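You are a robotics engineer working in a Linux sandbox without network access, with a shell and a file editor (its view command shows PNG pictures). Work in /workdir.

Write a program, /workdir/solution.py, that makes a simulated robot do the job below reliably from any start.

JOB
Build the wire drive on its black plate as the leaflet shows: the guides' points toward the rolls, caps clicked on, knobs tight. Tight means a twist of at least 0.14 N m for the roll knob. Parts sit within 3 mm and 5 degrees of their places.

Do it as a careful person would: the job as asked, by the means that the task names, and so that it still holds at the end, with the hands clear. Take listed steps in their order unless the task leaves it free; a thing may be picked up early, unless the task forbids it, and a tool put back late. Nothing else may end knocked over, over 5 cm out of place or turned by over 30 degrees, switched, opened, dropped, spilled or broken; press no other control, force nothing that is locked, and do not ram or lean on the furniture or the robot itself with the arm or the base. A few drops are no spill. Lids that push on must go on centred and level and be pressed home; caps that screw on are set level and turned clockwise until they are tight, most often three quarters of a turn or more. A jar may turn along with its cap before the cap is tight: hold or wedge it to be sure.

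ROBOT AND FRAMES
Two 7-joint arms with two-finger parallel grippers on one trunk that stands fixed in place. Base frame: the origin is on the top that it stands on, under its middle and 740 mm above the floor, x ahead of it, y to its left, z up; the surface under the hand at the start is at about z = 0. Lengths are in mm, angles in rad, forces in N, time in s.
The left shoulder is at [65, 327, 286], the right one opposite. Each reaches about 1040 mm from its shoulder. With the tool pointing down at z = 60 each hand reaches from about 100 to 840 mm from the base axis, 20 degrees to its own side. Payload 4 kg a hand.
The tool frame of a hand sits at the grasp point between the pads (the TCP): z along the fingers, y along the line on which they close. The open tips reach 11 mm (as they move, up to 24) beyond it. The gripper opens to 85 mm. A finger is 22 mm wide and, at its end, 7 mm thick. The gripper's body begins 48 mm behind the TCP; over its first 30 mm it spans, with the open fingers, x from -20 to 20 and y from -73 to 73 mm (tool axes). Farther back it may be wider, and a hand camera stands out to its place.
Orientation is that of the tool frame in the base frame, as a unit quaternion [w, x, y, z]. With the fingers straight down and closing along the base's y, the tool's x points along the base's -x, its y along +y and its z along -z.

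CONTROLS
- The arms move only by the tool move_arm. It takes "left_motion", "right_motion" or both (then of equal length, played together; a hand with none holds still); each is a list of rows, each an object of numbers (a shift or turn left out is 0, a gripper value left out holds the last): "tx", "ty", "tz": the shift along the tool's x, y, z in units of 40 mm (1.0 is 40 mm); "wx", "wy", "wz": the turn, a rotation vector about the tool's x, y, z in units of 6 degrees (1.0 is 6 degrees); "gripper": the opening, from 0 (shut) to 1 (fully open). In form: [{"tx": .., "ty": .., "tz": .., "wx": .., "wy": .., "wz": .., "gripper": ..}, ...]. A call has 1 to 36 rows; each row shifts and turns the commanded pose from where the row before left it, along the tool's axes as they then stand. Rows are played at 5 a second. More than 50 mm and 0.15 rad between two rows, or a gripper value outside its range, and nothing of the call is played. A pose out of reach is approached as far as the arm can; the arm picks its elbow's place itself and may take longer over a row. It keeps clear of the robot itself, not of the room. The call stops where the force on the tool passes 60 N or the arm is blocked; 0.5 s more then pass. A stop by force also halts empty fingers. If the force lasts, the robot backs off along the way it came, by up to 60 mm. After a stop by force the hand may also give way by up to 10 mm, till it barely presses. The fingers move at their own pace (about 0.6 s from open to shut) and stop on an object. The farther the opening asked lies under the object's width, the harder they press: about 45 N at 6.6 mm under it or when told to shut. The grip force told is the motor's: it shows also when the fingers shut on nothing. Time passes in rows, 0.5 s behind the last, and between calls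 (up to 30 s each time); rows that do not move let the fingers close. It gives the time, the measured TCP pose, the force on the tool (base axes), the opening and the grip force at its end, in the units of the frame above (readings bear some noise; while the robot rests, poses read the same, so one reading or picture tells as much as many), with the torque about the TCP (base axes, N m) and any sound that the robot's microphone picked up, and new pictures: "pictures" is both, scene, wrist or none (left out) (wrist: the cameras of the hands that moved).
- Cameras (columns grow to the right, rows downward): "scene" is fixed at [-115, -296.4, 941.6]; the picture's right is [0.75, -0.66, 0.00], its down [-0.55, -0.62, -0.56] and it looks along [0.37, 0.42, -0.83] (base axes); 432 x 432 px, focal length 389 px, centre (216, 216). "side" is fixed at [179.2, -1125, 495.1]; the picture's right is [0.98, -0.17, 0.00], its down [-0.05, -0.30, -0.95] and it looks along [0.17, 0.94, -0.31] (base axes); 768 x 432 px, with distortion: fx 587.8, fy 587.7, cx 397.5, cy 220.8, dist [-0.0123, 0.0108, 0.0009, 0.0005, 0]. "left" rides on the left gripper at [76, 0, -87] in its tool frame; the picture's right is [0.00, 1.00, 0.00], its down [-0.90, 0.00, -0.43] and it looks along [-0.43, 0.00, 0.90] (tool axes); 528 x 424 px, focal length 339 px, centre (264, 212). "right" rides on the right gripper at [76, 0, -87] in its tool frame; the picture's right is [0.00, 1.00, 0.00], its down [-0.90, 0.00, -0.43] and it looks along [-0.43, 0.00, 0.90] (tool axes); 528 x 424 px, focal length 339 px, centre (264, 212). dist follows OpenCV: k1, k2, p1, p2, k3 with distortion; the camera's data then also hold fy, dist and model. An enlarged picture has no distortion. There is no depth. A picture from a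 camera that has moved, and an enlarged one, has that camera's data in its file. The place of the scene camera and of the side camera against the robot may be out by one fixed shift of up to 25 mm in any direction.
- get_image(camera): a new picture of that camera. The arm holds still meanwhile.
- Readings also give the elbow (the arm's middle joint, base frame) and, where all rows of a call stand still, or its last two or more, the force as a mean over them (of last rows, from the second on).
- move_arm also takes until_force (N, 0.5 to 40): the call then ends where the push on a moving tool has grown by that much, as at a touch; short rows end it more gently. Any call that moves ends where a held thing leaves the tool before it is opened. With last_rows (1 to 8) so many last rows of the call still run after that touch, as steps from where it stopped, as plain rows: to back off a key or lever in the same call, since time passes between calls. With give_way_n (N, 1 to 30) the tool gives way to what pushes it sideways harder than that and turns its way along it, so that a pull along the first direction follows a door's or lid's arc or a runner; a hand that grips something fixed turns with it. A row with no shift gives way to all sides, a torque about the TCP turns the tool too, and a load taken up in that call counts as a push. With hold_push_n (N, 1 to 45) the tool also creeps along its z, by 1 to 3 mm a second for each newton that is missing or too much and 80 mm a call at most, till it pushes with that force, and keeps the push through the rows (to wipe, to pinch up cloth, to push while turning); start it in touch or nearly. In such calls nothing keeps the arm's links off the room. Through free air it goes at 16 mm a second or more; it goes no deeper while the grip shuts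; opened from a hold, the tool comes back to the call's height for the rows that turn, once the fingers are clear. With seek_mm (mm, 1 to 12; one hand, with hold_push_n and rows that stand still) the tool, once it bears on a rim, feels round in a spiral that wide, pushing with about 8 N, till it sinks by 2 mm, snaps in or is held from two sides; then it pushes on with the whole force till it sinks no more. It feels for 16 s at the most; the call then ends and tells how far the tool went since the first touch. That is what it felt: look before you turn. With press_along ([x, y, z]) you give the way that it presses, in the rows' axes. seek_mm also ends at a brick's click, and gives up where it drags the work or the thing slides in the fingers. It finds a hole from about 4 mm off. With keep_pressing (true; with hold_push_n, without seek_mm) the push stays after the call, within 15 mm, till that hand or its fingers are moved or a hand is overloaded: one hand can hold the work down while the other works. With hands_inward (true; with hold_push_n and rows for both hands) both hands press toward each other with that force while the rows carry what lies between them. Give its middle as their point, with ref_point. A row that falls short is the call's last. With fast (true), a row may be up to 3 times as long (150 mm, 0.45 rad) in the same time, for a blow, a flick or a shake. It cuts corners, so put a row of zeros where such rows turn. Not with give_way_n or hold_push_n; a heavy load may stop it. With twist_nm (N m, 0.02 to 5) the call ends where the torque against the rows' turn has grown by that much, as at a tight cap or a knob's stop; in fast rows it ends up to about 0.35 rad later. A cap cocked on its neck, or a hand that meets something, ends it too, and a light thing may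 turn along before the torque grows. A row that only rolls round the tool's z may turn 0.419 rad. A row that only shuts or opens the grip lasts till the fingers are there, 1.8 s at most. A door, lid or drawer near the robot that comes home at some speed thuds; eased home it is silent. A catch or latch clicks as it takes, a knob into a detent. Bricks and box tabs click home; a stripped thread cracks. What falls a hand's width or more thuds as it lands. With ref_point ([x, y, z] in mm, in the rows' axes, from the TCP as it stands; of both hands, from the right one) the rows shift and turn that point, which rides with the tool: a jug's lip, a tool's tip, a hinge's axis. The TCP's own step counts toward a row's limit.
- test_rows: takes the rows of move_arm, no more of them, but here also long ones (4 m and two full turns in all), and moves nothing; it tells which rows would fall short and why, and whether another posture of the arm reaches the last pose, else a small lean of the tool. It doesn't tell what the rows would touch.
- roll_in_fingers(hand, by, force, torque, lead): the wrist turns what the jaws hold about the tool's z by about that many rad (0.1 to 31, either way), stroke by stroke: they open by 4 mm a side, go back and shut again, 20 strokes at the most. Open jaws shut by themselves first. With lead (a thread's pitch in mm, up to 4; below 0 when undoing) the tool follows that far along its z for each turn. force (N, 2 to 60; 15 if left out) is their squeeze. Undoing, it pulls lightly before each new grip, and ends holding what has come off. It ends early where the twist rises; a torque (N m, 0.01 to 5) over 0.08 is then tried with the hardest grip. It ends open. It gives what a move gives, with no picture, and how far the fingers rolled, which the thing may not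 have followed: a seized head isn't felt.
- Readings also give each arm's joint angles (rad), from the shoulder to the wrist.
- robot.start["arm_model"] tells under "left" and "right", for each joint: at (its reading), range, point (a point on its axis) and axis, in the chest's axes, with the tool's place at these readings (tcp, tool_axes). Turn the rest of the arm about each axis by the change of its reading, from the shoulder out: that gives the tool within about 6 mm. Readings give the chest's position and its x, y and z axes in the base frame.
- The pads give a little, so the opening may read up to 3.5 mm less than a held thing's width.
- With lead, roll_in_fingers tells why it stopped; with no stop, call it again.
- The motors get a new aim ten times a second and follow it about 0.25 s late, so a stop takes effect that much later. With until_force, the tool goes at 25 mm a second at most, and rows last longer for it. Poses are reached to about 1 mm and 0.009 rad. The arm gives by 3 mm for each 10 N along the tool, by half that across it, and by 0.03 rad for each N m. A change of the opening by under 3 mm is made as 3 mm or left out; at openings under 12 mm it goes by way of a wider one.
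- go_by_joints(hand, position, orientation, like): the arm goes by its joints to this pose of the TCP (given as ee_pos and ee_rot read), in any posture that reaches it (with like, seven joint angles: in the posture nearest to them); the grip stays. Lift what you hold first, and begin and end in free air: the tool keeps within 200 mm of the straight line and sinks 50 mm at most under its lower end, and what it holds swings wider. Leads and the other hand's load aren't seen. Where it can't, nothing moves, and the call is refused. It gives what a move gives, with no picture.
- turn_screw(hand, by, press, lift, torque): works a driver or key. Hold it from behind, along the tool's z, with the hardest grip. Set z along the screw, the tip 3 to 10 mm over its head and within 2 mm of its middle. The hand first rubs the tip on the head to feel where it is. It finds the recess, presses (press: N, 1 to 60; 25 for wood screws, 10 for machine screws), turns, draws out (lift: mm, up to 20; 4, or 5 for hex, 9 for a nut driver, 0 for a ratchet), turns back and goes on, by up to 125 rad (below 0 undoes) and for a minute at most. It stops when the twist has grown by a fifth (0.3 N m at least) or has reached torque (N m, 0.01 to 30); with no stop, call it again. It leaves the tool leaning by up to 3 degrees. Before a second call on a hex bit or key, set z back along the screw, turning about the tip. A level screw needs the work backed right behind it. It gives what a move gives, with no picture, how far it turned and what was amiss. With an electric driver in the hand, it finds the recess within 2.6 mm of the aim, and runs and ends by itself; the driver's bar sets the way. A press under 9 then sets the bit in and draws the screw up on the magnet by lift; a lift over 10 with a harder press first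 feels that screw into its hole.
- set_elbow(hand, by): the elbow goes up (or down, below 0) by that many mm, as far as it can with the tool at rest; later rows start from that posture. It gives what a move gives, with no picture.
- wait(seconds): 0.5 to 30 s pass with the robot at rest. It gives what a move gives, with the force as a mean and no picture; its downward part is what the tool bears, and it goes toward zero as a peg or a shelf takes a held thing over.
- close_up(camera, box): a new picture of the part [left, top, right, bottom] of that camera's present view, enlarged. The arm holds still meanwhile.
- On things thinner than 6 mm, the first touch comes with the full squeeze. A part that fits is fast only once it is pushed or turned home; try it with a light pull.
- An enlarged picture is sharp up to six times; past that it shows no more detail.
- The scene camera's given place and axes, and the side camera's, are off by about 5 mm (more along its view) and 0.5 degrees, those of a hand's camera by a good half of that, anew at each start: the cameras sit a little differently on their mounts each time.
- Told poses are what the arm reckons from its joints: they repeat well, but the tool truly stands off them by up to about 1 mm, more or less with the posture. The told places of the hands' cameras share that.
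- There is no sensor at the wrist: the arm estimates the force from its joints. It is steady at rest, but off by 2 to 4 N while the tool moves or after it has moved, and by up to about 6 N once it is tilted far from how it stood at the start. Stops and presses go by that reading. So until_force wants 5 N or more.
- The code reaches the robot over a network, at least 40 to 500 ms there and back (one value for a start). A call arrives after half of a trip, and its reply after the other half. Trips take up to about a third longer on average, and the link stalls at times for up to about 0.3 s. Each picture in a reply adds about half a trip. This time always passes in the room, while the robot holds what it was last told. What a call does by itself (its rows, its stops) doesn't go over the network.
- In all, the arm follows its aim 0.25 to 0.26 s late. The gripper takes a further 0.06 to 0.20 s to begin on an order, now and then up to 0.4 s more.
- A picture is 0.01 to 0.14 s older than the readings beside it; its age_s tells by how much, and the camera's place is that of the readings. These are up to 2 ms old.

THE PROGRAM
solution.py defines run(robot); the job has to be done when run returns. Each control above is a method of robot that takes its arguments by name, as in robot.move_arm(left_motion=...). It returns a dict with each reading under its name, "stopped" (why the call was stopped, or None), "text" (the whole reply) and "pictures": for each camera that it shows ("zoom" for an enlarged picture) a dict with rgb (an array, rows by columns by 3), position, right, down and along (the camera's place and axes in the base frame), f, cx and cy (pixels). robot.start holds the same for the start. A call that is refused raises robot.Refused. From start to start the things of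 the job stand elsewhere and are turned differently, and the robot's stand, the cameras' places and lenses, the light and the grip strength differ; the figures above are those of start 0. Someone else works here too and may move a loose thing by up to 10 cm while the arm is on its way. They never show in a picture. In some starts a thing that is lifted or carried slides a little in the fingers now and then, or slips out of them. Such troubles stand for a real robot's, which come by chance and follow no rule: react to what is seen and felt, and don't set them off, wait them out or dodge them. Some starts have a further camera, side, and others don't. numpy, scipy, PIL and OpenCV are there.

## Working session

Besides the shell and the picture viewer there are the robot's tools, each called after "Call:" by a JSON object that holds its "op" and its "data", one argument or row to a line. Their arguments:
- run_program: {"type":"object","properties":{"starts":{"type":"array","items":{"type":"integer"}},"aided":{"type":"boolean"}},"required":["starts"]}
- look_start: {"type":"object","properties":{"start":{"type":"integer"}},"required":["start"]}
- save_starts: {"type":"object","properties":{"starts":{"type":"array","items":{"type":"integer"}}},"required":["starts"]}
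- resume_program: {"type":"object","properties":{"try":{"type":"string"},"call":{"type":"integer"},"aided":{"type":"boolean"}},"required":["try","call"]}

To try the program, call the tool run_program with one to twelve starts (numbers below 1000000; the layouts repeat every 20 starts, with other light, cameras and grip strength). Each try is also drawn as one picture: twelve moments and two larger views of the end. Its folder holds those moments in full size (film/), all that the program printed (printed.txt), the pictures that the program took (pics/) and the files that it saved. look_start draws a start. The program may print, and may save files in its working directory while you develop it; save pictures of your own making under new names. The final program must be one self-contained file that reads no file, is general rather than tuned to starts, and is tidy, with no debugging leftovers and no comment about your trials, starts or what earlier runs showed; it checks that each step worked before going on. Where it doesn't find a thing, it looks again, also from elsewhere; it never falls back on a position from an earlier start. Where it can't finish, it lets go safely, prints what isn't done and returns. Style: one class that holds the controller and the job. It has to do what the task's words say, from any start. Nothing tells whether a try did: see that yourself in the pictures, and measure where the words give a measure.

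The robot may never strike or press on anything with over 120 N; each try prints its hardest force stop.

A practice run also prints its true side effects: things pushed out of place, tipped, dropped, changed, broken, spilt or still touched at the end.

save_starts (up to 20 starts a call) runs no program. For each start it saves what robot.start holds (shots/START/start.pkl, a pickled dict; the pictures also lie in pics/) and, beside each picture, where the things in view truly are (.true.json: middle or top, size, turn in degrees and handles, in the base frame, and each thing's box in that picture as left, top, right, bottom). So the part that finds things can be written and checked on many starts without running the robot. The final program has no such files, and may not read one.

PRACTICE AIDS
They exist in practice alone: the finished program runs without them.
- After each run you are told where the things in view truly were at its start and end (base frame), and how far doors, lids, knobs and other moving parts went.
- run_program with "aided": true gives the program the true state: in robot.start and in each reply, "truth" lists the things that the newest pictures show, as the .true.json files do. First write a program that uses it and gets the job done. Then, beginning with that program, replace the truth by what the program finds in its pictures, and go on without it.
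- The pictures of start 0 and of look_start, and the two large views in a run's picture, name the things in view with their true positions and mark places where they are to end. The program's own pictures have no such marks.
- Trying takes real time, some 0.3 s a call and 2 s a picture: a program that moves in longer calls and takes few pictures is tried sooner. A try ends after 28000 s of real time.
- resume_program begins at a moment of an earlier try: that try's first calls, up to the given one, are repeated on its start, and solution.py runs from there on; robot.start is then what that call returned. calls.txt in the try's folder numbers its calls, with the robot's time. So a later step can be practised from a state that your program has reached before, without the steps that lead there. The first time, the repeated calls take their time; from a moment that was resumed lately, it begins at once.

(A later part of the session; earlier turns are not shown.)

```bash
cd /workdir; sed -n 420,720p src/c_job.py
```

```text
            self.barred.append((plan.hand, plan.pose))
            self.note(new_part(name, part.spot, 6.0))
            raise RuntimeError(f"there is no room round the {name}")
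        self.grasp(grip)

    def grasp(self, grip):
        """Grips a part that has been measured, and lifts it."""
        part = grip.part
        self.approach(grip)
        self.forget(part)
        if not self.glide(grip.pose, until_force=12):
            self.barred.append((grip.hand, grip.pose))
        else:
            self.set_opening(0)
            if -3.5 < self.opening() - grip.width < 2:
                (at, axes), (tilt, twist) = self.tool(), attitude(part, grip.pose.yaw)
                foot = (on_axis(part, 0) - at) @ axes * [1, 0, 1]
                self.hold = Hold(part.name, foot, wrapped(self.pose().lean - tilt), twist, self.opening())
        if not self.hold:
            self.set_opening(grip.opening)
        self.glide(raised(grip.pose, HOVER))
        if not self.hold:
            raise RuntimeError(f"the fingers missed the {part.name}")
        self.check_hold()

    def look_round(self):
        """Looks over the table round the hand, from as high as it comes on the spot."""
        at = self.pose().at
        poses = [self.view_pose(at * [1, 1, 0], 340, yaw, 25) for yaw in yaws_for(self.hand, at, 30)]
        poses = [pose for pose in poses if ease(self.hand, pose) > 20 and self.room([pose], self.opening()) > 25]
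        if poses and self.travel(min(poses, key=lambda pose: abs(pose.yaw - self.pose().yaw))):
            self.look()

    def search_plate(self, name):
        """Looks on and round the plate for a part that may have fallen there."""
        self.set_opening(85)
        views = self.circle_plate()
        for view in views:
            view.fingers |= shadow_of(view, *(cylinder_corners(*cylinder) for cylinder in self.fittings()))
        spot = find_on_plate(views, name, self.plate)
        if spot is not None:
            self.note(new_part(name, spot, 2.0))

    def search(self, name):
        """Looks over the table again, the second time afresh, until a part of this kind can be gripped."""
        self.sought = name
        for afresh in (False, True):
            if afresh:
                self.loose, self.duds = [], []
                self.search_plate(name)
            for spots, hand in itertools.product(SCANS, sorted(SIDES, key=lambda hand: hand != self.hand)):
                for x, y, yaw in spots:
                    self.use(hand)
                    self.scan(x, SIDES[hand] * y, SIDES[hand] * yaw)
                    if grip := self.best_grip(name):
                        return grip
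        self.barred = []
        return self.best_grip(name)

    # ---- carrying

    def check_hold(self):
        """Fails if the opening shows that the part has left the fingers."""
        if abs(self.opening() - self.hold.width) > 4:
            name = self.hold.name
            self.release()
            raise RuntimeError(f"the {name} slipped out of the fingers")

    def carry(self, pose, height):
        """Brings the held part to this height over a pose."""
        arrived = self.travel(raised(pose, height))
        self.check_hold()
        if not arrived:
            self.barred.append((self.hand, pose))
            raise RuntimeError(f"the hand can't get there with the {self.hold.name}")

    def measure_hold(self, view):
        """Finds where the part sits in the fingers now; tells whether it showed clearly."""
        hold, (at, axes), upright = self.hold, self.tool(), tool_axes(0, 0)
        radius, height = KINDS[hold.name].body[-1]
        middle = hold.foot + 0.6 * height * tool_axes(0, hold.lean)[2]
        span = 2 * radius + 24 + height * abs(np.sin(np.radians(hold.lean)))
        close = reframed(self.zoom(view, at + axes @ middle, span), at, axes @ upright)
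        pose, share = measure_held(close, hold.name, np.r_[upright @ hold.foot, hold.twist, 0, -hold.lean])
        if share > 0.5:
            self.hold = hold._replace(foot=upright @ pose[:3], lean=-pose[5], twist=pose[3])
        return share > 0.5

    def release(self):
        self.set_opening(self.hold.width + 8)
        self.hold = None

    def free_spot(self):
        """The nearest spot for the held part, and the pose, where the hand can take it again even if it topples."""
        hold, now = self.hold, self.pose()
        spots = np.array([(x, y, 0.0) for x in range(140, 540, 20) for y in range(-480, 500, 20)])
        spots = spots[self.distances(spots + 5 * UP) > KINDS[hold.name].reach + 28]
        spots = spots[self.distances(spots + 100 * UP) > 75]
        spots = spots[abs(np.linalg.norm((spots - SHOULDER[self.hand])[:, :2], axis=1) - 445) < 155]
        ways = [(spot, yaw) for spot in spots for yaw in yaws_for(self.hand, spot, 30)]
        for spot, yaw in sorted(ways, key=lambda way: np.linalg.norm(way[0] - now.at) + abs(way[1] - now.yaw)):
            pose = landing_pose(hold, spot, yaw)
            retake = grip_pose(spot, hold.width, yaw, np.clip(3 * (pose.lean - hold.lean), -30, 46))
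            if min(self.slack(self.hand, pose), self.slack(self.hand, retake)) > 25:
                over = raised(pose, HOVER)
                if self.room([pose, over, retake], hold.width + 8) > 8 and self.way_to(over):
                    return spot, pose
        raise RuntimeError(f"there is no free spot for the {hold.name}")

    def put_down(self):
        """Stands the held part on the table."""
        spot, pose = self.free_spot()
        self.carry(pose, HOVER)
        self.measure_hold(self.look())
        spot, pose = self.free_spot()
        self.carry(pose, HOVER)
        self.glide(raised(pose, 25))
        self.glide(raised(pose, -14), until_force=6)
        self.loose.append(new_part(self.hold.name, spot, 3 + abs(self.hold.lean - pose.lean) / 4))
        self.release()
        self.glide(raised(pose, HOVER))

    # ---- fitting

    def seats(self, place):
        """The hand's poses that have the held part home in its place, the best one first."""
        foot, period = placed(self.plate, place.foot), KINDS[place.kind].period
        first = self.plate[3] + (place.facing - self.hold.twist if period else 0)
        options = []
        for yaw in yaws_for(self.hand, foot, period or 15, first):
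            pose = carry_pose(self.hold, foot, yaw)
            slack = self.slack(self.hand, pose)
            room = self.room([raised(pose, z) for z in (0, 10, 25)], self.hold.width + 8)
            if slack > 0 and room > 0:
                options.append((min(room, 5) + min(slack, 80) / 20 - abs(yaw - self.pose().yaw) / 150, pose))
        return [pose for _, pose in sorted(options, key=lambda option: -option[0])]

    def locate_plate(self, view):
        """The plate's frame as this very view has it."""
        state, share = fit_edges([view], plate_edges, self.plate, [1, 1, 0, 0.3], (2, 1.2, 0.9), 0.2)
        return state[:4] if share > 0.35 else self.plate

    def line_up(self, place):
        """Brings the held part over its place and looks at both; gives the hand's pose for home."""
        seats = self.seats(place)
        if not seats:
            raise RuntimeError(f"the hand can't reach the place of the {place.name}")
        self.carry(seats[0], 58 - place.foot[2])
        view = self.look()
        if not self.measure_hold(view) or abs(self.hold.lean) > UPRIGHT:
            raise RuntimeError(f"the {place.kind} sits askew in the fingers")
        plate, yaw = self.locate_plate(view), seats[0].yaw
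        if KINDS[place.kind].period:
            yaw += wrapped(plate[3] + place.facing - self.hold.twist - yaw, KINDS[place.kind].period)
        return carry_pose(self.hold, placed(plate, place.foot), yaw)

    def push_home(self, home, place):
        """Lowers the part gently, helps it where it sticks and presses it down; tells whether it went in."""
        entry = place.entry - place.foot[2]
        down = home.at[2] + 4 + (THREAD if place.kind == "knob" else 0)
        for gap in (8, 3):
            self.glide(raised(home, entry + gap))
        self.check_hold()
        self.sounds = ""
        self.creep(home, entry + 3, -1)
        if self.pose().at[2] > down:
            self.play([{"tz": 0}] * 4, hold_push_n=8, seek_mm=2.5)
        if self.pose().at[2] > down:
            self.rock()
        if self.pose().at[2] < down:
            self.play([{"tz": 0}] * 8, hold_push_n={"cap": 18, "knob": 6}.get(place.kind, 12))
        self.check_hold()
        return self.pose().at[2] < down

    def rock(self):
        """Rocks the part to and fro about its middle under a light push, which frees it where it has wedged."""
        middle = self.hold.foot + KINDS[self.hold.name].body[-1][1] / 2 * tool_axes(0, self.hold.lean)[2]
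        rows = [{"wy": 0.2 * way} for way in [1] * 6 + [-1] * 12 + [1] * 6 + [0] * 3]
        self.play(rows, hold_push_n=8, ref_point=middle.tolist())

    def click_on(self):
        """Presses the cap harder if it hasn't clicked yet; tells whether it is fast, by ear or by a light pull."""
        if "snap" not in self.sounds:
            self.play([{"tz": 0}] * 8, hold_push_n=36)
        return "snap" in self.sounds or not self.creep(self.pose(), 0, 6)

    def roll(self, way):
        """Turns the knob one way until that ends by itself; gives the turns made, or 0 if there was no end."""
        turns = 0.0
        for _ in range(6):
            self.reading = self.robot.roll_in_fingers(hand=self.hand, by=25 * way, torque=TIGHT, lead=PITCH * way)
            turns += abs(self.reading.get("fingers rolled", 0)) / (2 * np.pi)
            if self.reading["stopped"]:
                return turns
        return 0.0

    def screw_down(self):
        """Tells whether the knob came tight at the end of its thread; if not, it is taken off again."""
        if self.roll(1) * PITCH > 0.75 * THREAD:
            return True
        self.roll(-1)
        return False

    def confirm(self, place):
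        """Tells whether the part is seen home in its place, from where the hand is or else from another side."""
        foot, (radius, height) = placed(self.plate, place.foot), KINDS[place.kind].body[-1]
        others = [Pose(foot + 100 * UP, self.pose().yaw + turn, 0.0) for turn in (70, -70, 140, -140)]
        for pose in [None] + [pose for pose in others if ease(self.hand, pose) > 0][:2]:
            if pose is None or self.travel(pose):
                close = self.zoom(self.look(), foot + 0.6 * height * UP, 2 * radius + 30)
                seen, share = measure_at_home(close, place.kind, foot, self.plate[3] + place.facing)
                if share > 0.6 and np.linalg.norm(seen[:3] - foot) < 2.5:
                    return True
        return False

    def fit(self, place):
        """Puts the held part into its place."""
        home = self.line_up(place)
        fasten = {"cap": self.click_on, "knob": self.screw_down}.get(place.kind)
        self.unsettled = place
        went_in = self.push_home(home, place) and (fasten is None or fasten())
        if went_in:
            self.release()
        self.glide(self.pose()._replace(at=home.at + (62 - place.foot[2]) * UP))
        if not went_in:
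            self.check_hold()
            raise RuntimeError(f"the {place.kind} doesn't go in")
        if fasten is None and not self.confirm(place):
            raise RuntimeError(f"the {place.kind} doesn't sit as it should")
        self.built.append(place)
        self.unsettled = None

    def clear(self, place):
        """Feels for a part that was left on this place, and puts it back on the table."""
        part = new_part(place.kind, placed(self.plate, place.foot), 3.0, self.plate[3] + place.facing)
        for _ in range(3):
            if grip := self.grip_on(part, [self.hand]):
                with suppress(RuntimeError):
                    self.grasp(grip)
            if self.hold:
                self.put_down()
                return

    def recover(self, name):
        """Clears up after a step that failed: the part goes back on the table, or is looked for."""
        place, self.unsettled, self.sought = self.unsettled, None, name
        if not self.glide(lifted(self.hand, self.pose(), 165)):
            self.park()
        if self.hold:
            self.put_down()
            self.barred.append((self.hand, raised(self.pose(), -HOVER)))  # the next grip is from another side
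        else:
            self.look_round()
        if place:
            self.clear(place)
        wanted = sum(other.kind == name and other not in self.built for other in PLACES)
        if sum(part.name == name for part in self.loose) < wanted:
            self.search_plate(name)

    def install(self, place):
        """Fetches and fits one part, starting over where something goes wrong; tells whether it is in."""
        self.sought = None
        for _ in range(20):
            try:
                if not self.hold:
                    grip = self.best_grip(place.kind) or self.search(place.kind)
                    if grip is None:
                        print(f"No {place.kind} is to be seen within reach.")
                        return False
                    self.pick(place.kind, grip)
                if abs(self.hold.lean) > UPRIGHT:
                    self.sought = place.kind
                    self.put_down()
                else:
                    self.fit(place)
                    return True
            except (RuntimeError, self.robot.Refused) as trouble:
                print(f"Starting over with the {place.name}: {trouble}.")
                with suppress(RuntimeError, self.robot.Refused):
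                    self.recover(place.kind)
        return False

    def build(self):
        """Does the whole job, and ends with both hands empty and parked."""
        try:
            self.survey()
            for place in PLACES:
                if not self.install(place):
                    break
        except (RuntimeError, self.robot.Refused) as trouble:
            print(f"Stopped: {trouble}.")
        if self.hold:
            self.glide(raised(self.pose(), -self.pose().at[2]), until_force=6)
            self.release()
        if len(self.built) < len(PLACES):
            print("Not fitted:", ", ".join(place.name for place in PLACES if place not in self.built))
        self.park()


def run(robot):
    WireDriveBuilder(robot).build()
```

```bash
cd /workdir; cat dev/harness.py; cat dev/x_topple.py; cat /tmp/sub.py; cat /tmp/pd.py; ls runs | tail -20
```

```text
# ---- DEV HARNESS
import pickle as _pk, time as _tm, traceback as _tb, os as _os
np.set_printoptions(suppress=True, precision=2, linewidth=200)
_LOG = []; _REC = []; _FITS = []; _ST = dict(depth=0, n=0, t=0.0)
def _log(*a): _LOG.append(f"{_ST['n']:4d} {_ST['t']:6.1f} " + '  ' * _ST['depth'] + ' '.join(_fmt(x) for x in a))
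def _fmt(x):
    if isinstance(x, Place): return x.name
    if isinstance(x, Pose): return f"P({x.at[0]:.1f},{x.at[1]:.1f},{x.at[2]:.1f},y{x.yaw:.1f},l{x.lean:.1f})"
    if isinstance(x, Grip): return f'G({x.merit:.1f},{_fmt(x.part)},{x.hand},{_fmt(x.pose)},{x.width},{x.opening})'
    if isinstance(x, Hold): return f"H({x.name},{x.foot},l{x.lean:.1f},t{x.twist:.1f},w{x.width})"
    if isinstance(x, SimpleNamespace): return 'view' if hasattr(x, 'rgb') else f"<{x.name} {x.spot[:2].round(1)}{' T%.0f/%.0f' % x.rest[:2] if x.rest.tilt else ''}>"
    if isinstance(x, (float, np.floating)): return f"{x:.2f}"
    if isinstance(x, (list, tuple)): return '[' + ' '.join(_fmt(y) for y in x[:20]) + ']'
    return str(x)
class _Spy:
    def __init__(s, r): s._r = r; s.start = r.start; s.Refused = r.Refused; _REC.append(('start', {}, _pack(r.start)))
    def __getattr__(s, name):
        def call(**kw):
            try: rep = getattr(s._r, name)(**kw)
            except s.Refused as e:
                _REC.append((name, kw, str(e))); _log('REFUSED', name, e); raise
            _ST['n'] += 1; _ST['t'] = rep.get('t', _ST['t']); _REC.append((name, kw, _pack(rep)))
            h = kw.get('hand') or kw.get('camera') or ('left' if 'left_motion' in kw else 'right')
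            if h + '_ee_pos' in rep:
                o = {k: v for k, v in kw.items() if not k.endswith('motion') and k != 'hand'}
                rows = kw.get(h + '_motion', [])
                extra = {k: v for k, v in rep.items() if not k.startswith(('left_', 'right_', 'chest', 'left joints', 'right joints', 'stopped in')) and k not in ('text', 't', 'pictures', 'truth') and v is not None}
                _log('>', name[:4], h[0], len(rows), '' if name == 'go_by_joints' else o or '', str(rep[h + '_ee_pos']).replace(',', ''), 'F', str(rep[h + '_wrist_force']).replace(',', ''), 'w', str(rep[h + '_width']), 'j', ' '.join(f'{x:.1f}' for x in rep[h + '_joint angles']), {k: (v[:70] if isinstance(v, str) else v) for k, v in extra.items()} or '')
                if name == 'roll_in_fingers' or 'seek_mm' in kw: _log('  TEXT', [l for l in rep['text'].split('\n') if not l.startswith(('left_', 'right_', 'chest', 'left joints', 'right joints'))])
            elif name == 'test_rows': _log('> test', rep['text'][:200])
            else: _log('>', name)
            return rep
        return call
def _pack(rep):
    rep = dict(rep)
    rep['pictures'] = {k: {**p, 'rgb': cv2.imencode('.png', p['rgb'], [cv2.IMWRITE_PNG_COMPRESSION, 1])[1]} for k, p in (rep.get('pictures') or {}).items()}
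    return rep
def _wrap(name, after=None):
    f = getattr(WireDriveBuilder, name)
    def g(self, *a, **k):
        _log(name.upper(), *a); _ST['depth'] += 1
        try:
            r = f(self, *a, **k)
            if after: _log('=', after(self, r))
            return r
        except RuntimeError as e:
            _log('!!', e); raise
        finally: _ST['depth'] -= 1
    setattr(WireDriveBuilder, name, g)
for _n, _a in dict(survey=lambda s, r: [s.plate, s.leaflet, s.loose], calibrate=lambda s, r: [s.plate, s.mount[s.hand][:3], s.mount[s.hand][3:] * 1000],
                   pick=lambda s, r: s.hold, inspect=lambda s, r: [r, s.loose[-1]], rock=None, clear=None, click_on=lambda s, r: [r, s.sounds], roll=lambda s, r: r, search=lambda s, r: s.loose, travel=None, look_round=None,
                   measure_hold=lambda s, r: s.hold, locate_plate=lambda s, r: r - s.plate, fit=None, push_home=lambda s, r: r, line_up=lambda s, r: r, screw_down=None, put_down=None,
                   install=None, recover=None, confirm=lambda s, r: r, search_plate=lambda s, r: [p for p in s.loose if p.spot[2] > 9], grasp=lambda s, r: s.hold).items():
    if hasattr(WireDriveBuilder, _n): _wrap(_n, _a)
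_fit_edges = fit_edges
def fit_edges(views, model, guess, spread, reaches, blur):
    state, share = _fit_edges(views, model, guess, spread, reaches, blur)
    name = model.args[0] if hasattr(model, 'args') else 'plate'
    _log('fit_edges', name, state[:6], 'd', state[:len(guess)][:6] - np.array(guess)[:6], 'share', share)
    _FITS.append(dict(n=_ST['n'], name=name, views=views, state=state, share=share, guess=guess, spread=spread))
    return state, share
_mt = measure_tumbled
def measure_tumbled(view, name, spot):
    n = len(_LOG), len(_FITS); r = _mt(view, name, spot); del _LOG[n[0]:], _FITS[n[1]:]
    _log('tumbled', name, r[0], 'tilt', r[1].tilt, 'evidence', r[2]); return r
def run(robot):
    t0 = _tm.process_time()
    try:
        b = WireDriveBuilder(_Spy(robot)); globals()['_B'] = b
        exec(globals().get('_MAIN', 'b.build()'))
    except Exception:
        _LOG.append(_tb.format_exc()); print(_tb.format_exc()[-600:])
    if not globals().get('_REPLAY'):
        open('log.txt', 'w').write('\n'.join(_LOG) + '\n'); _pk.dump(_REC, open('rec.pkl', 'wb'))
    print('calls', _ST['n'], 't', _ST['t'], 'cpu', round(_tm.process_time() - t0), 'troubles', [l.split('!!')[1] for l in _LOG if '!!' in l][:0])
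_grasp0 = WireDriveBuilder.grasp; _DONE = Counter(); _RNG = []
def _sab(self, grip):
    _grasp0(self, grip)
    name = grip.part.name
    if not _RNG: _RNG.append(np.random.default_rng(int(self.plate[0] * 100 + self.robot.start['right_ee_pos'][0] * 10) + _SEED))
    rng = _RNG[0]
    _DONE[name] += 1
    if _DONE[name] == 1:
        p = self.pose()
        q = p._replace(at=p.at + np.r_[rng.uniform(-10, 10, 2), -rng.uniform(0, 30)], lean=p.lean + rng.uniform(-14, 14))
        rows = self.rows(in_steps([p, q])) + [{'tz': 0}] * 3
        rows[-4]['gripper'] = (self.hold.width + 10) / 85
        self.play(rows)
        _log('DROPPED', name, 0.0)
        self.check_hold()
WireDriveBuilder.grasp = _sab
_SEED = 1
PLACES = PLACES[9:12] + PLACES[:9] + PLACES[12:]
def _main(b):
    b.survey()
    for place in PLACES[:3]:
        builtins.print(place.name, b.install(place))
    b.park()
_MAIN = '_main(b)'
import builtins
def print(*a):
    if not str(a[0]).startswith('Starting'): builtins.print(*a)
def sub(f,a,b,n=1):
    s=open(f).read(); assert s.count(a)==n,(f,a,s.count(a)); open(f,'w').write(s.replace(a,b))
A,B,C='/workdir/src/a_head.py','/workdir/src/b_vision.py','/workdir/src/c_job.py'
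import glob,re,numpy as np
N={'__name__':'s'}; exec(''.join(open(f'/workdir/src/{f}').read() for f in('a_head.py','b_vision.py','c_job.py')),N)
rows=[]
for d in sorted(glob.glob('/workdir/runs/0[23]*_*')):
    if int(d.split('/')[-1][:3])<28: continue
    try: L=open(d+'/log.txt').read().split('\n')
    except Exception: continue
    prev=-99
    for k,l in enumerate(L):
        if 'PUT_DOWN' in l and k+1<len(L) and (m:=re.search(r'TRAVEL P\((\S+),(\S+),(\S+),y(\S+),l(\S+)\)',L[k+1])):
            x,y,z,yaw,lean=map(float,m.groups())
            if abs(lean)<40: continue
            seq=[]
            for t in L[k+2:k+40]:
                if 'PICK' in t or 'PUT_DOWN' in t or '!!' in t: break
                if ' > ' in t and ' j ' in t: seq.append(t)
            if not seq: continue
            h='left' if re.search(r'> \w+ (l|r) ',seq[0])[1]=='l' else 'right'
            stuck='can\'t get there' in ' '.join(L[max(0,k-6):k])
            if stuck: continue
            bad=[re.search(r'row \d+: ([^;(]*)',t) for t in seq if '> move' in t and 'out of reach' in t]
            p=N['Pose'](np.array([x,y,z-70]),yaw,lean); w=N['wrist_of'](h,p); s=N['SIDES'][h]
            j=re.search(r' j ((\S+ ){7})',seq[-1]+' ')[1]
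            rows.append((round(np.linalg.norm(w)),round(-s*N['heading'](w)),round(s*(yaw-N['heading'](w))),round(lean),j,bad[0][1] if bad and bad[0] else '',d.split('/')[-1],L[k].split()[0]))
for r in sorted(rows):
    if r[3]>0: print(*r)
print()
for r in sorted(rows):
    if r[3]<0: print(*r)
035_start104
035_start107
035_start109
035_start110
035_start96
035_start97
035_start98
035_start99
036_start1
036_start10
036_start19
036_start2
036_start3
036_start7
037_start12
037_start15
037_start19
037_start2
037_start3
037_start7
```

```bash
cd /workdir; grep -c "REFUSED" runs/03[5-7]*/log.txt; for d in runs/037_start12 runs/037_start3 runs/037_start2 runs/037_start19; do echo == $d; grep -n "REFUSED" $d/log.txt | head -3 | cut -c1-330; done; python3 /tmp/pd.py | awk '{print}' | cut -c1-150 | head -70
```

```text
runs/035_start100/log.txt:0
runs/035_start101/log.txt:0
runs/035_start102/log.txt:0
runs/035_start103/log.txt:0
runs/035_start104/log.txt:14
runs/035_start107/log.txt:0
runs/035_start109/log.txt:0
runs/035_start110/log.txt:0
runs/035_start96/log.txt:0
runs/035_start97/log.txt:0
runs/035_start98/log.txt:0
runs/035_start99/log.txt:0
runs/036_start1/log.txt:0
runs/036_start10/log.txt:0
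runs/036_start19/log.txt:0
runs/036_start2/log.txt:0
runs/036_start3/log.txt:0
runs/036_start7/log.txt:6
runs/037_start12/log.txt:1
runs/037_start15/log.txt:0
runs/037_start19/log.txt:0
runs/037_start2/log.txt:0
runs/037_start3/log.txt:1
runs/037_start7/log.txt:8
== runs/037_start12
355: 183  410.1         REFUSED go_by_joints it found no way there; nothing moved
== runs/037_start3
664: 344  757.7         REFUSED go_by_joints it found no way there; nothing moved
== runs/037_start2
== runs/037_start19
286 9 69 50 0.5 0.7 0.5 2.4 2.0 -1.2 -0.0   030_start14 388
297 -56 64 68 -1.6 1.3 -0.9 2.4 -0.5 0.3 2.6   031_start14 609
299 -51 69 70 -1.6 1.3 -0.9 2.4 -0.5 0.3 2.6   031_start13 197
302 -57 63 70 -1.6 1.3 -0.9 2.4 -0.5 0.3 2.6   031_start14 591
308 67 277 70 1.8 1.0 0.9 2.5 1.4 0.5 -3.1  the arm would meet the robot's body 032_start10 262
309 59 299 68 1.6 1.1 0.8 2.4 0.6 0.6 -2.7   034_start10 106
309 61 271 70 1.4 0.7 0.5 2.4 1.5 0.9 -3.1  the arm would meet the robot's body 037_start12 127
313 54 294 70 1.6 1.3 0.9 2.4 0.6 0.4 -2.6   032_start6 76
313 69 159 70 -0.8 -0.1 0.0 1.8 0.0 1.4 0.8   033_start87 485
313 69 159 70 1.6 1.0 0.5 2.4 -2.8 1.5 2.8   033_start87 417
313 69 159 70 1.6 1.0 0.5 2.4 -2.8 1.6 2.8   033_start87 353
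313 69 159 70 1.6 1.0 0.6 2.4 -2.8 1.5 2.8   033_start87 451
313 69 159 70 1.6 1.0 0.6 2.4 -2.8 1.6 2.8   033_start87 434
314 34 94 68 -0.2 1.5 -1.1 2.4 0.2 -0.1 1.6   034_start11 73
314 69 159 70 1.6 1.0 0.5 2.4 -2.8 1.5 2.8   033_start87 400
314 69 159 70 1.6 1.0 0.5 2.4 -2.8 1.6 2.8   033_start87 319
314 70 160 70 1.6 1.0 0.5 2.4 -2.8 1.5 2.8   033_start87 336
314 70 160 70 1.6 1.0 0.5 2.4 -2.8 1.5 2.8   033_start87 468
314 81 201 68 1.5 0.9 0.1 2.4 -0.3 -1.3 -0.2   037_start15 72
315 70 160 70 1.6 1.0 0.6 2.4 -2.8 1.6 2.8   033_start87 383
316 -1 59 70 -0.6 1.3 -0.8 2.4 -0.5 0.5 2.6   035_start104 329
316 17 77 68 -0.4 1.3 -1.0 2.4 -0.8 0.2 2.7   034_start9 72
316 70 160 70 1.6 1.0 0.6 2.4 -2.8 1.6 2.7   033_start87 301
318 -23 67 60 -0.9 1.0 -0.7 2.3 -0.8 0.6 2.7   036_start19 85
322 5 65 70 0.1 0.9 -0.0 2.4 1.9 -1.1 0.2   034_start11 86
323 -55 65 70 -1.6 1.2 -0.8 2.3 -0.6 0.6 2.6   037_start15 123
327 64 274 70 1.8 1.1 0.9 2.4 1.3 0.4 -3.1  the arm would meet the robot's body 034_start4 108
329 32 92 68 -0.0 1.2 -0.8 2.3 1.5 -0.4 0.2   036_start2 155
339 58 268 70 1.8 1.3 1.3 2.4 1.2 0.0 -2.8  the arm would meet the robot's body 037_start12 174
340 62 302 68 1.7 1.1 0.8 2.3 0.5 0.6 -2.6   032_start6 667
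342 57 267 68 1.8 1.4 1.2 2.3 1.0 0.0 -2.7   037_start12 157
343 2 92 46 0.4 1.0 0.7 2.4 -1.7 1.3 -0.0   029_start3 197
348 35 305 70 1.1 1.1 0.7 2.2 0.6 0.8 -2.7   036_start10 130
354 30 300 70 1.1 1.1 0.7 2.2 0.6 0.8 -2.7   037_start12 201
354 40 280 59 1.2 1.0 0.7 2.2 1.0 0.5 -2.8   032_start8 151
355 34 94 68 -0.2 1.4 -1.1 2.2 -1.0 0.1 2.7   037_start2 309
359 55 265 70 1.8 1.5 1.2 2.3 1.2 0.0 -3.0  the arm would meet the robot's body 035_start109 164
366 -35 55 70 1.7 -1.5 2.0 2.2 0.2 0.7 1.8   037_start7 73
367 39 279 68 1.3 1.1 0.7 2.2 1.0 0.6 -2.8   034_start9 125
368 27 267 68 1.2 1.2 1.0 2.2 1.1 0.3 -2.8   037_start3 324
385 55 295 68 1.4 1.0 0.5 2.1 0.7 0.9 -2.7   037_start12 251
389 32 272 70 1.2 1.3 1.1 2.2 1.0 0.2 -2.7   037_start3 298
398 25 115 68 0.4 0.9 0.0 2.1 1.2 -1.2 -0.1   036_start19 129
409 82 292 70 1.8 1.0 0.4 2.1 0.9 1.0 -2.8   031_start14 409
418 25 55 45 0.3 0.7 -0.1 2.0 -0.6 1.1 2.6   034_start2 212
418 42 72 53 0.5 0.8 -0.3 1.9 -0.8 1.0 2.5   034_start11 154
420 -17 73 68 -0.5 1.0 -0.2 2.0 -1.0 1.1 2.9   034_start2 140
426 -20 70 70 -0.5 1.0 -0.2 2.0 -1.0 1.2 2.9   034_start2 106
435 0 60 68 -0.3 1.0 -0.4 2.0 -0.8 1.1 2.7   037_start2 256
436 -5 55 52 -0.2 0.8 -0.0 1.9 -0.7 1.2 2.7   034_start19 160
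440 116 266 68 2.1 0.2 0.4 1.8 0.8 1.0 -1.7  the arm would meet the robot's body 036_start7 83
447 48 288 68 1.0 1.0 0.2 1.9 1.1 1.1 -2.8   037_start7 490
449 18 318 70 0.6 1.0 0.4 1.9 0.5 1.3 -2.7   031_start13 584
451 16 316 68 0.5 1.0 0.4 1.8 0.5 1.3 -2.7   031_start13 602
454 1 61 70 -0.2 1.0 -0.2 1.9 -0.8 1.2 2.8   037_start2 125
454 114 264 70 1.6 0.5 0.2 1.5 -0.6 0.2 0.5  the arm would meet the other arm 035_start104 259
456 18 318 68 0.5 1.0 0.3 1.8 0.5 1.3 -2.7   037_start3 250
457 114 264 70 2.0 0.4 0.3 1.9 1.4 0.9 -2.2  the arm would meet the other arm 034_start7 73
463 -24 66 70 -0.7 1.1 -0.3 1.8 -0.9 1.2 2.7   031_start11 223
468 -32 58 68 -0.7 1.0 -0.1 1.8 -0.8 1.3 2.8   034_start4 218
470 15 315 68 0.1 0.6 0.1 2.0 0.5 1.0 -2.5   037_start3 219
471 30 90 68 0.4 1.0 -0.2 1.8 -1.3 1.1 2.7   034_start19 236
474 17 317 68 0.2 0.5 0.2 2.1 0.5 1.0 -2.5   037_start3 235
483 -30 60 70 -0.7 1.0 -0.2 1.7 -0.8 1.3 2.7   034_start4 201
483 17 47 70 0.1 1.0 -0.3 1.8 -0.6 1.3 2.7   034_start2 196
486 106 286 68 1.7 1.0 -0.3 1.7 1.2 1.5 -2.8  the arm would meet the other arm 031_start11 485
497 -7 53 53 -0.2 0.9 -0.1 1.7 -0.6 1.3 2.6   031_start12 1076
498 109 289 70 1.7 1.1 -0.3 1.7 1.3 1.6 -2.9   035_start104 310
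508 91 271 68 1.6 1.0 -0.1 1.7 1.4 1.3 -2.7   031_start12 1006
512 91 271 70 1.8 1.1 0.2 1.7 1.3 1.1 -2.7   031_start12 253
```

```bash
cd /workdir; sed -n 340,385p runs/037_start12/log.txt | cut -c1-260; echo; grep -n "REFUSED" runs/037_start7/log.txt | cut -c1-200; 
```

```text
 174  384.9   PUT_DOWN
 174  384.9     TRAVEL P(472.2,215.5,101.7,y210.0,l70.0)
 175  386.9       > set_ l 0 {'by': 200} [497.5 226.0 99.2] F [-0.6 0.1 -1.0] w 12.0 j -0.3 0.6 -0.3 2.1 -0.9 0.4 -1.2 {'left hand out of reach, approached as far as the arm can': 'row 1'}
 176  394.0       > move l 27  [472.5 215.0 132.9] F [0.8 1.9 0.2] w 12.0 j 1.8 1.4 1.2 2.3 1.4 0.1 -3.0 {'left hand out of reach, approached as far as the arm can': "row 25 (row 25: the arm would meet the robot's body; short by 32.0 mm "}
 177  396.2       > move l 8  [471.2 215.9 344.9] F [0.6 2.1 1.7] w 12.0 j 2.0 0.5 1.4 2.2 1.1 0.7 -2.2 
 178  399.6       > go_b l 0  [472.2 215.5 345.3] F [0.6 1.5 1.9] w 12.0 j 1.3 0.3 0.4 2.2 1.3 1.2 -2.4 
 179  403.5       > move l 9  [472.8 215.2 146.2] F [-0.5 2.1 0.1] w 12.0 j 1.8 1.3 1.3 2.4 1.2 0.0 -2.8 {'left hand out of reach, approached as far as the arm can': "row 6 (row 6: the arm would meet the robot's body; short by 10.0 mm an", 'the left upper arm 
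 179  403.5     !! the hand can't get there with the middle guide
 179  403.5   RECOVER middle guide
 180  404.7     > move l 3  [472.2 215.6 165.3] F [-0.1 1.7 0.2] w 12.0 j 1.8 1.3 1.3 2.4 1.2 0.1 -2.8 
 180  404.7     PUT_DOWN
 180  404.7       TRAVEL P(472.2,404.5,101.7,y150.0,l70.0)
 181  406.4         > set_ l 0 {'by': 200} [472.2 215.5 165.2] F [0.9 2.6 1.3] w 12.0 j 1.7 1.1 1.1 2.4 1.5 0.3 -3.1 {'left hand out of reach, approached as far as the arm can': 'row 1'}
 182  408.1         > move l 18  [478.2 216.2 164.8] F [-0.2 2.6 0.5] w 12.0 j 1.8 1.3 1.3 2.4 1.5 0.1 -3.0 {'left hand out of reach, approached as far as the arm can': "row 1 (row 1: the arm would meet the robot's body; short by 33.0 mm an"}
 183  410.1         > move l 7  [477.1 216.7 344.5] F [1.2 1.6 1.7] w 12.0 j 2.0 0.5 1.4 2.2 1.2 0.7 -2.2 
 183  410.1         REFUSED go_by_joints it found no way there; nothing moved
 184  418.8         > move l 18  [472.2 404.5 345.8] F [1.0 -0.6 -0.6] w 12.0 j -1.9 0.9 -1.7 2.3 2.8 -0.2 -1.7 
 184  418.8       !! the hand can't get there with the middle guide
 184  418.8     !! the hand can't get there with the middle guide
 184  418.8   PUT_DOWN
 184  418.8     TRAVEL P(404.5,472.2,101.7,y300.0,l70.0)
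 185  430.1       > go_b l 0  [404.4 472.0 345.1] F [0.3 3.8 2.3] w 12.0 j 0.6 0.7 0.6 1.6 0.7 1.7 -2.2 
 186  432.5       > move l 9  [404.6 471.9 101.2] F [0.9 3.5 1.1] w 12.0 j 0.5 1.1 0.5 1.7 0.5 1.3 -2.5 
 187  432.5     > get_image
 187  432.5     MEASURE_HOLD view
 188  432.5       > close_up
 188  432.5       fit_edges middle guide [  12.49   -0.32    7.67    0.      0.   -149.66] d [-0.35 -0.32 -0.01  0.    0.    0.06] share 1.00
 188  432.5       fit_edges middle guide [  13.98    0.35    9.9     0.      0.   -149.71] d [ 0.   -0.25  0.29  0.    0.    0.01] share 0.65
 188  432.5       = H(middle guide,[-12.49  -0.32  -7.67],l149.7,t0.0,w12.0)
 188  432.5     TRAVEL P(404.9,472.2,101.7,y300.0,l70.0)
 189  434.5       > set_ l 0 {'by': 200} [404.9 472.0 101.4] F [-0.5 3.1 1.6] w 12.0 j 0.4 1.1 0.3 1.6 0.6 1.4 -2.7 {'left hand out of reach, approached as far as the arm can': 'row 1'}
 190  435.7       > move l 3  [405.1 472.0 101.2] F [0.3 2.2 0.6] w 12.0 j 0.4 1.1 0.3 1.6 0.6 1.4 -2.7 
 191  437.1     > move l 4  [404.6 472.1 56.8] F [0.3 2.5 2.4] w 12.0 j 0.4 1.2 0.3 1.6 0.6 1.4 -2.7 
 192  439.4     > move l 3 {'until_force': 6} [405.4 472.4 25.9] F [2.0 3.4 3.1] w 12.0 j 0.4 1.2 0.3 1.6 0.6 1.3 -2.7 {'stopped': 'stopped in row 2 (left hand): the force on the tool changed by as much'}
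 193  440.6     > move l 1  [405.3 472.5 25.9] F [1.7 3.7 2.0] w 19.6 j 0.4 1.2 0.3 1.6 0.6 1.3 -2.7 
 194  442.0     > move l 4  [405.1 472.2 102.0] F [2.7 3.4 1.7] w 19.6 j 0.4 1.1 0.3 1.6 0.6 1.4 -2.7 
 194  442.0   PICK middle guide G(27.3,<middle guide [400. 480.]>,left,P(400.0,480.0,51.0,y300.0,l0.0),12,22)
 194  442.0     TRAVEL P(400.0,480.0,121.0,y300.0,l0.0)
 195  445.2       > move l 13  [400.2 479.9 120.8] F [-0.7 1.0 0.6] w 19.6 j -0.6 0.4 -0.2 2.0 0.1 0.7 -1.8 
 195  445.2     INSPECT <middle guide [400. 480.]>
 196  445.2       > get_image
 197  445.2       > close_up
 197  445.2       fit_edges middle guide [394.17 491.71   0.   119.01   0.     0.  ] d [-0.4   0.07  0.   -0.99  0.    0.  ] share 0.40
 197  445.2       fit_edges middle guide [407.21 499.9    0.01  41.49   0.     0.  ] d [ 0.63 -0.29  0.01 -0.51  0.    0.  ] share 0.26
 197  445.2       fit_edges middle guide [379.55 488.15  -0.    30.56   0.     0.  ] d [ 0.16  0.15 -0.    0.56  0.    0.  ] share 0.29
 197  445.2       fit_edges middle guide [390.82 497.93  -0.03 120.32   0.     0.  ] d [ 0.19 -0.39 -0.03  0.32  0.    0.  ] share 0.51

159:  93  184.7         REFUSED go_by_joints it found no way there; nothing moved
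168:  96  187.8         REFUSED go_by_joints it found no way there; nothing moved
208: 118  224.8         REFUSED go_by_joints it found no way there; nothing moved
217: 121  228.2         REFUSED go_by_joints it found no way there; nothing moved
258: 144  265.9         REFUSED go_by_joints it found no way there; nothing moved
267: 147  269.0         REFUSED go_by_joints it found no way there; nothing moved
307: 169  308.2         REFUSED go_by_joints it found no way there; nothing moved
316: 172  311.4         REFUSED go_by_joints it found no way there; nothing moved
```

```bash
cd /workdir; sed -n 650,690p runs/037_start3/log.txt | cut -c1-260
```

```text
 337  740.0     GRASP G(28.5,<outlet guide [500.6 419.7]>,left,P(500.6,419.7,50.9,y148.1,l0.0),16,26)
 337  740.0       TRAVEL P(500.6,419.7,120.9,y148.1,l0.0)
 338  744.4         > set_ l 0 {'by': 200} [500.3 419.8 120.8] F [-0.5 -2.2 0.2] w 26.4 j 0.1 0.6 0.4 1.8 2.9 -0.9 -2.9 {'left hand out of reach, approached as far as the arm can': 'row 1'}
 339  746.8         > move l 9  [500.6 419.6 120.9] F [1.8 -3.5 1.0] w 26.4 j 0.1 0.6 0.5 1.8 2.8 -0.9 -2.1 
 340  750.7       > move l 4 {'until_force': 12} [500.0 419.4 50.5] F [-0.8 -1.6 0.3] w 26.4 j 0.1 0.7 0.4 1.8 2.7 -0.7 -2.0 
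 341  751.7       > move l 1  [500.0 419.4 50.4] F [-0.7 -1.4 0.5] w 16.0 j 0.1 0.7 0.4 1.8 2.7 -0.7 -2.0 
 342  753.1       > move l 4  [501.3 419.7 121.5] F [0.0 -3.3 -1.3] w 16.0 j 0.1 0.6 0.5 1.8 2.8 -0.9 -2.1 
 342  753.1       = H(outlet guide,[ 0.37 -0.   50.4 ],l0.0,t180.0,w16.0)
 342  753.1     = H(outlet guide,[ 0.37 -0.   50.4 ],l0.0,t180.0,w16.0)
 342  753.1   FIT outlet guide
 342  753.1     LINE_UP outlet guide
 342  753.1       TRAVEL P(344.2,14.7,158.4,y270.0,l0.0)
 343  756.6         > move l 19  [458.2 155.8 142.5] F [0.9 -3.4 0.1] w 16.0 j 1.1 1.5 2.1 1.8 1.8 -2.1 -3.1 {'left hand out of reach, approached as far as the arm can': 'row 11 (row 11: joint 6, 7 at its end (1 is at the shoulder); short by'}
 344  757.7         > move l 8  [457.0 158.2 187.7] F [0.5 0.5 -1.4] w 16.0 j 1.1 1.4 2.1 1.8 1.9 -2.1 -3.1 {'left hand out of reach, approached as far as the arm can': 'row 2 (row 2: joint 6, 7 at its end (1 is at the shoulder); short by 2'}
 344  757.7         REFUSED go_by_joints it found no way there; nothing moved
 345  758.6         > move l 9  [456.0 158.0 188.2] F [-0.1 -0.9 -1.3] w 16.0 j 1.1 1.4 2.1 1.8 1.9 -2.1 -3.1 {'left hand out of reach, approached as far as the arm can': 'row 1 (row 1: joint 6, 7 at its end (1 is at the shoulder); short by 3'}
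 346  759.5         > move l 9  [454.7 157.5 188.2] F [0.6 -1.8 -1.8] w 16.0 j 1.1 1.4 2.1 1.8 1.9 -2.1 -3.1 {'left hand out of reach, approached as far as the arm can': 'row 1 (row 1: joint 6, 7 at its end (1 is at the shoulder); short by 2'}
 346  759.5       !! the hand can't get there with the outlet guide
 346  759.5     !! the hand can't get there with the outlet guide
 346  759.5   RECOVER outlet guide
 347  760.7     > move l 3  [454.9 158.4 187.9] F [1.9 -2.3 -2.3] w 16.0 j 1.1 1.4 2.1 1.8 1.9 -2.1 -3.1 
 347  760.7     PUT_DOWN
 347  760.7       TRAVEL P(439.7,259.8,120.4,y210.0,l0.0)
 348  761.6         > set_ l 0 {'by': 200} [454.9 158.4 187.9] F [1.9 -2.3 -2.1] w 16.0 j 1.1 1.4 2.1 1.8 1.9 -2.1 -3.1 {'left hand out of reach, approached as far as the arm can': 'row 1'}
 349  763.5         > move l 6  [438.9 259.3 120.4] F [0.5 -3.8 -2.3] w 16.0 j 1.0 1.3 1.9 2.0 2.0 -1.7 -2.6 
 350  763.5       > get_image
 350  763.5       MEASURE_HOLD view
 351  763.5         > close_up
 351  763.5         fit_edges outlet guide [ -0.85  -0.03 -50.48 180.     0.    -0.05] d [-0.48 -0.03 -0.08  0.    0.   -0.05] share 0.96
 351  763.5         fit_edges outlet guide [ -0.37  -0.04 -51.2  180.     0.     0.11] d [-0.   -0.04  0.7   0.    0.    0.11] share 0.88
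 351  763.5         = H(outlet guide,[ 0.85 -0.03 50.48],l0.1,t180.0,w16.0)
 351  763.5       TRAVEL P(439.2,259.5,120.5,y210.0,l0.1)
 352  766.4         > set_ l 0 {'by': 200} [439.3 259.9 121.0] F [2.3 -1.1 -1.5] w 16.0 j 1.0 0.7 1.2 2.0 2.3 -1.0 -3.0 
 353  767.6         > move l 3  [439.9 259.1 120.2] F [1.1 -1.1 -0.9] w 16.0 j 1.0 0.7 1.2 2.0 2.3 -1.0 -3.0 
 354  769.1       > move l 4  [438.1 259.8 75.3] F [1.3 0.1 -1.4] w 16.0 j 0.9 0.8 1.2 2.1 2.2 -1.0 -2.9 
 355  771.1       > move l 3 {'until_force': 6} [439.0 259.5 50.6] F [0.5 -3.0 0.5] w 16.0 j 0.9 0.9 1.1 2.1 2.1 -0.9 -2.8 {'stopped': 'stopped in row 1 (left hand): the force on the tool changed by as much'}
 356  772.3       > move l 1  [439.0 259.4 50.5] F [0.6 -3.1 -0.3] w 24.0 j 0.9 0.9 1.1 2.1 2.1 -0.9 -2.8 
 357  773.7       > move l 4  [439.1 259.8 120.7] F [1.1 -1.7 -1.8] w 24.0 j 1.0 0.8 1.3 2.0 2.3 -1.1 -2.9 
 357  773.7   PICK outlet guide G(28.5,<outlet guide [440. 260.]>,left,P(440.0,260.0,50.9,y255.0,l0.0),16,26)
 357  773.7     TRAVEL P(440.0,260.0,120.9,y255.0,l0.0)
 358  775.0       > set_ l 0 {'by': 200} [439.7 259.6 120.3] F [-1.2 0.2 -1.8] w 24.0 j 1.0 0.7 1.2 2.0 2.4 -1.0 -3.0 {'left hand out of reach, approached as far as the arm can': 'row 1'}
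```

```bash
cd /workdir; grep -v "fit_edges\|tumbled" runs/037_start7/log.txt | sed -n '/^  6[0-9] /,/^ 100 /p' | cut -c1-250 | head -90; ls /workdir; ls runs/037_start7
```

```text
  60  112.9       > move r 4  [139.7 157.4 120.4] F [-0.3 0.1 -0.3] w 18.0 j 1.4 0.6 0.0 1.6 -0.0 0.9 -1.0 
  60  112.9       = H(inlet guide,[ 0.25 -0.   51.3 ],l-0.1,t450.0,w18.0)
  61  114.5     > move r 5  [130.0 158.2 114.8] F [0.6 0.6 0.3] w 28.1 j 1.7 0.6 0.2 1.7 0.2 0.7 -1.3 
  61  114.5     DROPPED inlet guide 0.00
  62  115.4     > move r 1  [130.0 158.2 114.7] F [0.5 0.7 0.4] w 28.1 j 1.7 0.6 0.2 1.7 0.2 0.7 -1.3 
  62  115.4     !! the inlet guide slipped out of the fingers
  62  115.4   RECOVER inlet guide
  63  116.8     > move r 4  [129.9 158.7 164.5] F [1.1 0.0 -0.6] w 28.1 j 1.7 0.5 0.2 1.7 0.2 0.9 -1.3 
  63  116.8     LOOK_ROUND
  63  116.8       TRAVEL P(130.7,128.2,228.6,y-90.0,l25.0)
  64  119.8         > move r 12  [131.8 127.9 228.9] F [1.9 0.7 -0.3] w 28.1 j 1.0 0.2 -0.4 2.0 -0.0 0.5 0.2 
  65  119.8       > get_image
  65  119.8   PICK inlet guide G(26.9,<inlet guide [151.5  71.8]>,right,P(151.5,71.8,50.9,y-90.0,l0.0),16,26)
  65  119.8     TRAVEL P(151.5,71.8,120.9,y-90.0,l0.0)
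  66  122.1       > move r 6  [150.3 72.0 120.3] F [-0.1 0.0 0.7] w 24.8 j 1.2 0.5 -0.2 1.9 0.2 0.8 0.1 
  66  122.1     INSPECT <inlet guide [151.5  71.8]>
  67  122.1       > get_image
  68  122.1       > close_up
  68  122.1       = [True <inlet guide [161.2  75. ] T90/90>]
  68  122.1     GRASP G(2.6,<inlet guide [161.2  75. ] T90/90>,right,P(172.3,79.7,25.9,y-157.1,l0.0),18,28)
  69  134.3       > move r 1  [151.2 71.4 120.4] F [0.1 -0.2 0.9] w 28.1 j 1.2 0.5 -0.2 1.9 0.2 0.8 0.1 
  69  134.3       TRAVEL P(172.3,79.7,95.9,y-157.1,l0.0)
  70  137.4         > move r 12  [172.4 80.7 96.0] F [1.2 -0.1 0.4] w 28.1 j 1.3 0.6 0.1 1.9 -0.1 0.7 -0.8 
  71  141.2       > move r 4 {'until_force': 12} [171.8 78.6 25.4] F [-0.1 -0.1 2.3] w 28.1 j 1.3 0.7 0.1 1.9 -0.1 0.5 -0.8 
  72  142.4       > move r 1  [171.8 78.7 25.5] F [-0.2 0.0 2.5] w 18.0 j 1.3 0.7 0.1 1.9 -0.1 0.5 -0.8 
  73  143.8       > move r 4  [172.1 79.8 96.2] F [0.7 -0.9 -0.3] w 18.0 j 1.4 0.6 0.1 1.9 -0.1 0.7 -0.8 
  73  143.8       = H(inlet guide,[-32.28  -0.    17.31],l90.3,t270.0,w18.0)
  73  143.8     = H(inlet guide,[-32.28  -0.    17.31],l90.3,t270.0,w18.0)
  73  143.8   PUT_DOWN
  73  143.8     TRAVEL P(340.0,-232.5,115.3,y-90.0,l70.0)
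  74  150.4       > move r 28  [340.1 -232.6 114.6] F [0.2 1.5 0.2] w 18.0 j 1.7 -1.9 1.6 2.2 0.9 1.0 1.0 
  75  150.4     > get_image
  75  150.4     MEASURE_HOLD view
  76  150.4       > close_up
  76  150.4       = H(inlet guide,[-33.78   0.03  17.6 ],l89.8,t270.0,w18.0)
  76  150.4     TRAVEL P(340.0,-232.1,116.6,y-90.0,l70.0)
  77  153.5       > set_ r 0 {'by': 200} [340.1 -232.8 114.6] F [-0.2 1.5 -0.2] w 18.0 j 1.7 -1.4 2.0 2.2 0.2 0.7 1.8 
  78  154.8       > move r 3  [339.5 -232.1 116.6] F [0.2 1.0 -1.2] w 18.0 j 1.7 -1.4 2.0 2.2 0.2 0.7 1.8 
  79  156.2     > move r 4  [340.5 -231.5 71.3] F [-0.3 1.0 0.1] w 18.0 j 1.8 -1.5 2.1 2.2 0.3 0.7 1.8 
  80  158.5     > move r 3 {'until_force': 6} [340.1 -232.2 39.7] F [-0.2 0.8 1.1] w 18.0 j 1.8 -1.6 2.1 2.2 0.4 0.6 1.9 {'stopped': 'stopped in row 2 (right hand): the force on the tool changed by as muc'}
  81  160.0     > move r 1  [340.0 -232.2 39.6] F [-0.5 0.4 0.4] w 25.9 j 1.8 -1.6 2.1 2.2 0.4 0.6 1.9 
  82  161.4     > move r 4  [339.9 -231.9 116.4] F [0.4 0.4 -1.3] w 25.9 j 1.7 -1.5 2.0 2.2 0.2 0.7 1.8 
  82  161.4   PICK inlet guide G(28.6,<inlet guide [ 340. -220.]>,right,P(340.0,-220.0,50.9,y-90.0,l0.0),16,26)
  82  161.4     TRAVEL P(340.0,-220.0,120.9,y-90.0,l0.0)
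  83  165.2       > set_ r 0 {'by': 200} [340.1 -231.8 116.3] F [-0.1 0.1 -0.4] w 25.9 j 2.4 -0.9 3.0 2.2 -0.8 1.1 3.1 
  84  168.9       > move r 13  [340.2 -220.0 121.5] F [1.0 0.4 -0.2] w 25.9 j 3.1 -0.3 2.7 2.3 0.2 0.6 1.0 
  84  168.9     INSPECT <inlet guide [ 340. -220.]>
  85  168.9       > get_image
  86  168.9       > close_up
  86  168.9       = [True <inlet guide [ 340.4 -228.2]>]
  86  168.9     GRASP G(29.2,<inlet guide [ 340.4 -228.2]>,right,P(340.4,-228.2,50.9,y-90.2,l0.0),18,28)
  86  168.9       TRAVEL P(340.4,-228.2,120.9,y-90.2,l0.0)
  87  172.4         > move r 3  [340.6 -227.8 120.5] F [0.5 0.4 0.6] w 25.9 j 3.0 -0.3 2.7 2.3 0.2 0.6 1.0 
  88  176.2       > move r 4 {'until_force': 12} [340.1 -228.3 51.4] F [1.6 -0.2 1.1] w 25.9 j 3.1 -0.5 2.7 2.3 0.6 0.4 0.6 
  89  177.3       > move r 1  [340.2 -228.2 51.6] F [1.5 -0.2 1.5] w 18.0 j 3.1 -0.5 2.7 2.3 0.6 0.4 0.6 
  90  178.7       > move r 4  [341.0 -228.2 119.9] F [2.2 0.1 1.2] w 18.0 j 2.8 -0.4 2.3 2.3 0.5 0.7 0.7 
  90  178.7       = H(inlet guide,[ 0.09  0.   51.6 ],l-0.1,t270.0,w18.0)
  90  178.7     = H(inlet guide,[ 0.09  0.   51.6 ],l-0.1,t270.0,w18.0)
  90  178.7   FIT inlet guide
  90  178.7     LINE_UP inlet guide
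  90  178.7       TRAVEL P(293.6,114.8,159.6,y0.2,l-0.1)
  91  179.9         > set_ r 0 {'by': 200} [341.1 -228.3 120.1] F [2.2 0.5 1.7] w 18.0 j 2.9 -0.4 2.4 2.3 0.4 0.6 0.9 {'right hand out of reach, approached as far as the arm can': 'row 1'}
  92  182.6         > move r 16  [359.3 -40.3 147.9] F [0.9 0.5 0.6] w 18.0 j 3.1 -1.0 1.6 1.9 1.1 1.4 0.7 {'right hand out of reach, approached as far as the arm can': 'row 9 (row 9: joint 1 at its end (1 is at the shoulder); short by 16.0'}
  93  184.7         > move r 7  [359.7 -40.9 345.3] F [0.2 -0.3 1.2] w 18.0 j 3.0 -0.8 1.4 1.5 0.8 1.7 1.0 
  93  184.7         REFUSED go_by_joints it found no way there; nothing moved
  94  185.7         > move r 8  [356.3 -27.8 345.6] F [0.6 -0.1 0.0] w 18.0 j 3.1 -0.7 1.6 1.4 0.7 1.7 1.1 {'right hand out of reach, approached as far as the arm can': 'row 1 (row 1: joint 1 at its end (1 is at the shoulder); short by 13.0'}
  95  186.5         > move r 9  [357.2 -25.9 343.6] F [0.8 -0.4 0.3] w 18.0 j 3.1 -0.7 1.6 1.5 0.7 1.6 1.1 {'right hand out of reach, approached as far as the arm can': 'row 1 (row 1: joint 1 at its end (1 is at the shoulder); short by 32.0'}
  95  186.5       !! the hand can't get there with the inlet guide
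  95  186.5     !! the hand can't get there with the inlet guide
  95  186.5   RECOVER inlet guide
  96  187.8     > move r 3  [357.8 -26.6 344.7] F [0.1 -0.1 -0.1] w 18.0 j 3.1 -0.7 1.6 1.5 0.7 1.6 1.1 
  96  187.8     PUT_DOWN
  96  187.8       TRAVEL P(360.0,-200.0,121.6,y-30.0,l-0.1)
  96  187.8         REFUSED go_by_joints it found no way there; nothing moved
  97  190.1         > move r 8  [359.2 -200.0 344.6] F [1.0 0.5 0.4] w 18.0 j 2.4 -0.7 1.2 1.7 0.6 1.7 1.4 
  98  192.3         > move r 8  [360.3 -199.5 121.6] F [1.2 0.6 0.7] w 18.0 j 2.6 -0.9 1.6 2.2 1.0 1.2 1.1 
  99  192.3       > get_image
  99  192.3       MEASURE_HOLD view
 100  192.3         > close_up
__pycache__
data
dev
pics
runs
shots
solution.py
src
start0
trials.txt
calls.txt
film
film.png
log.txt
pics
printed.txt
rec.pkl
solution.py
```

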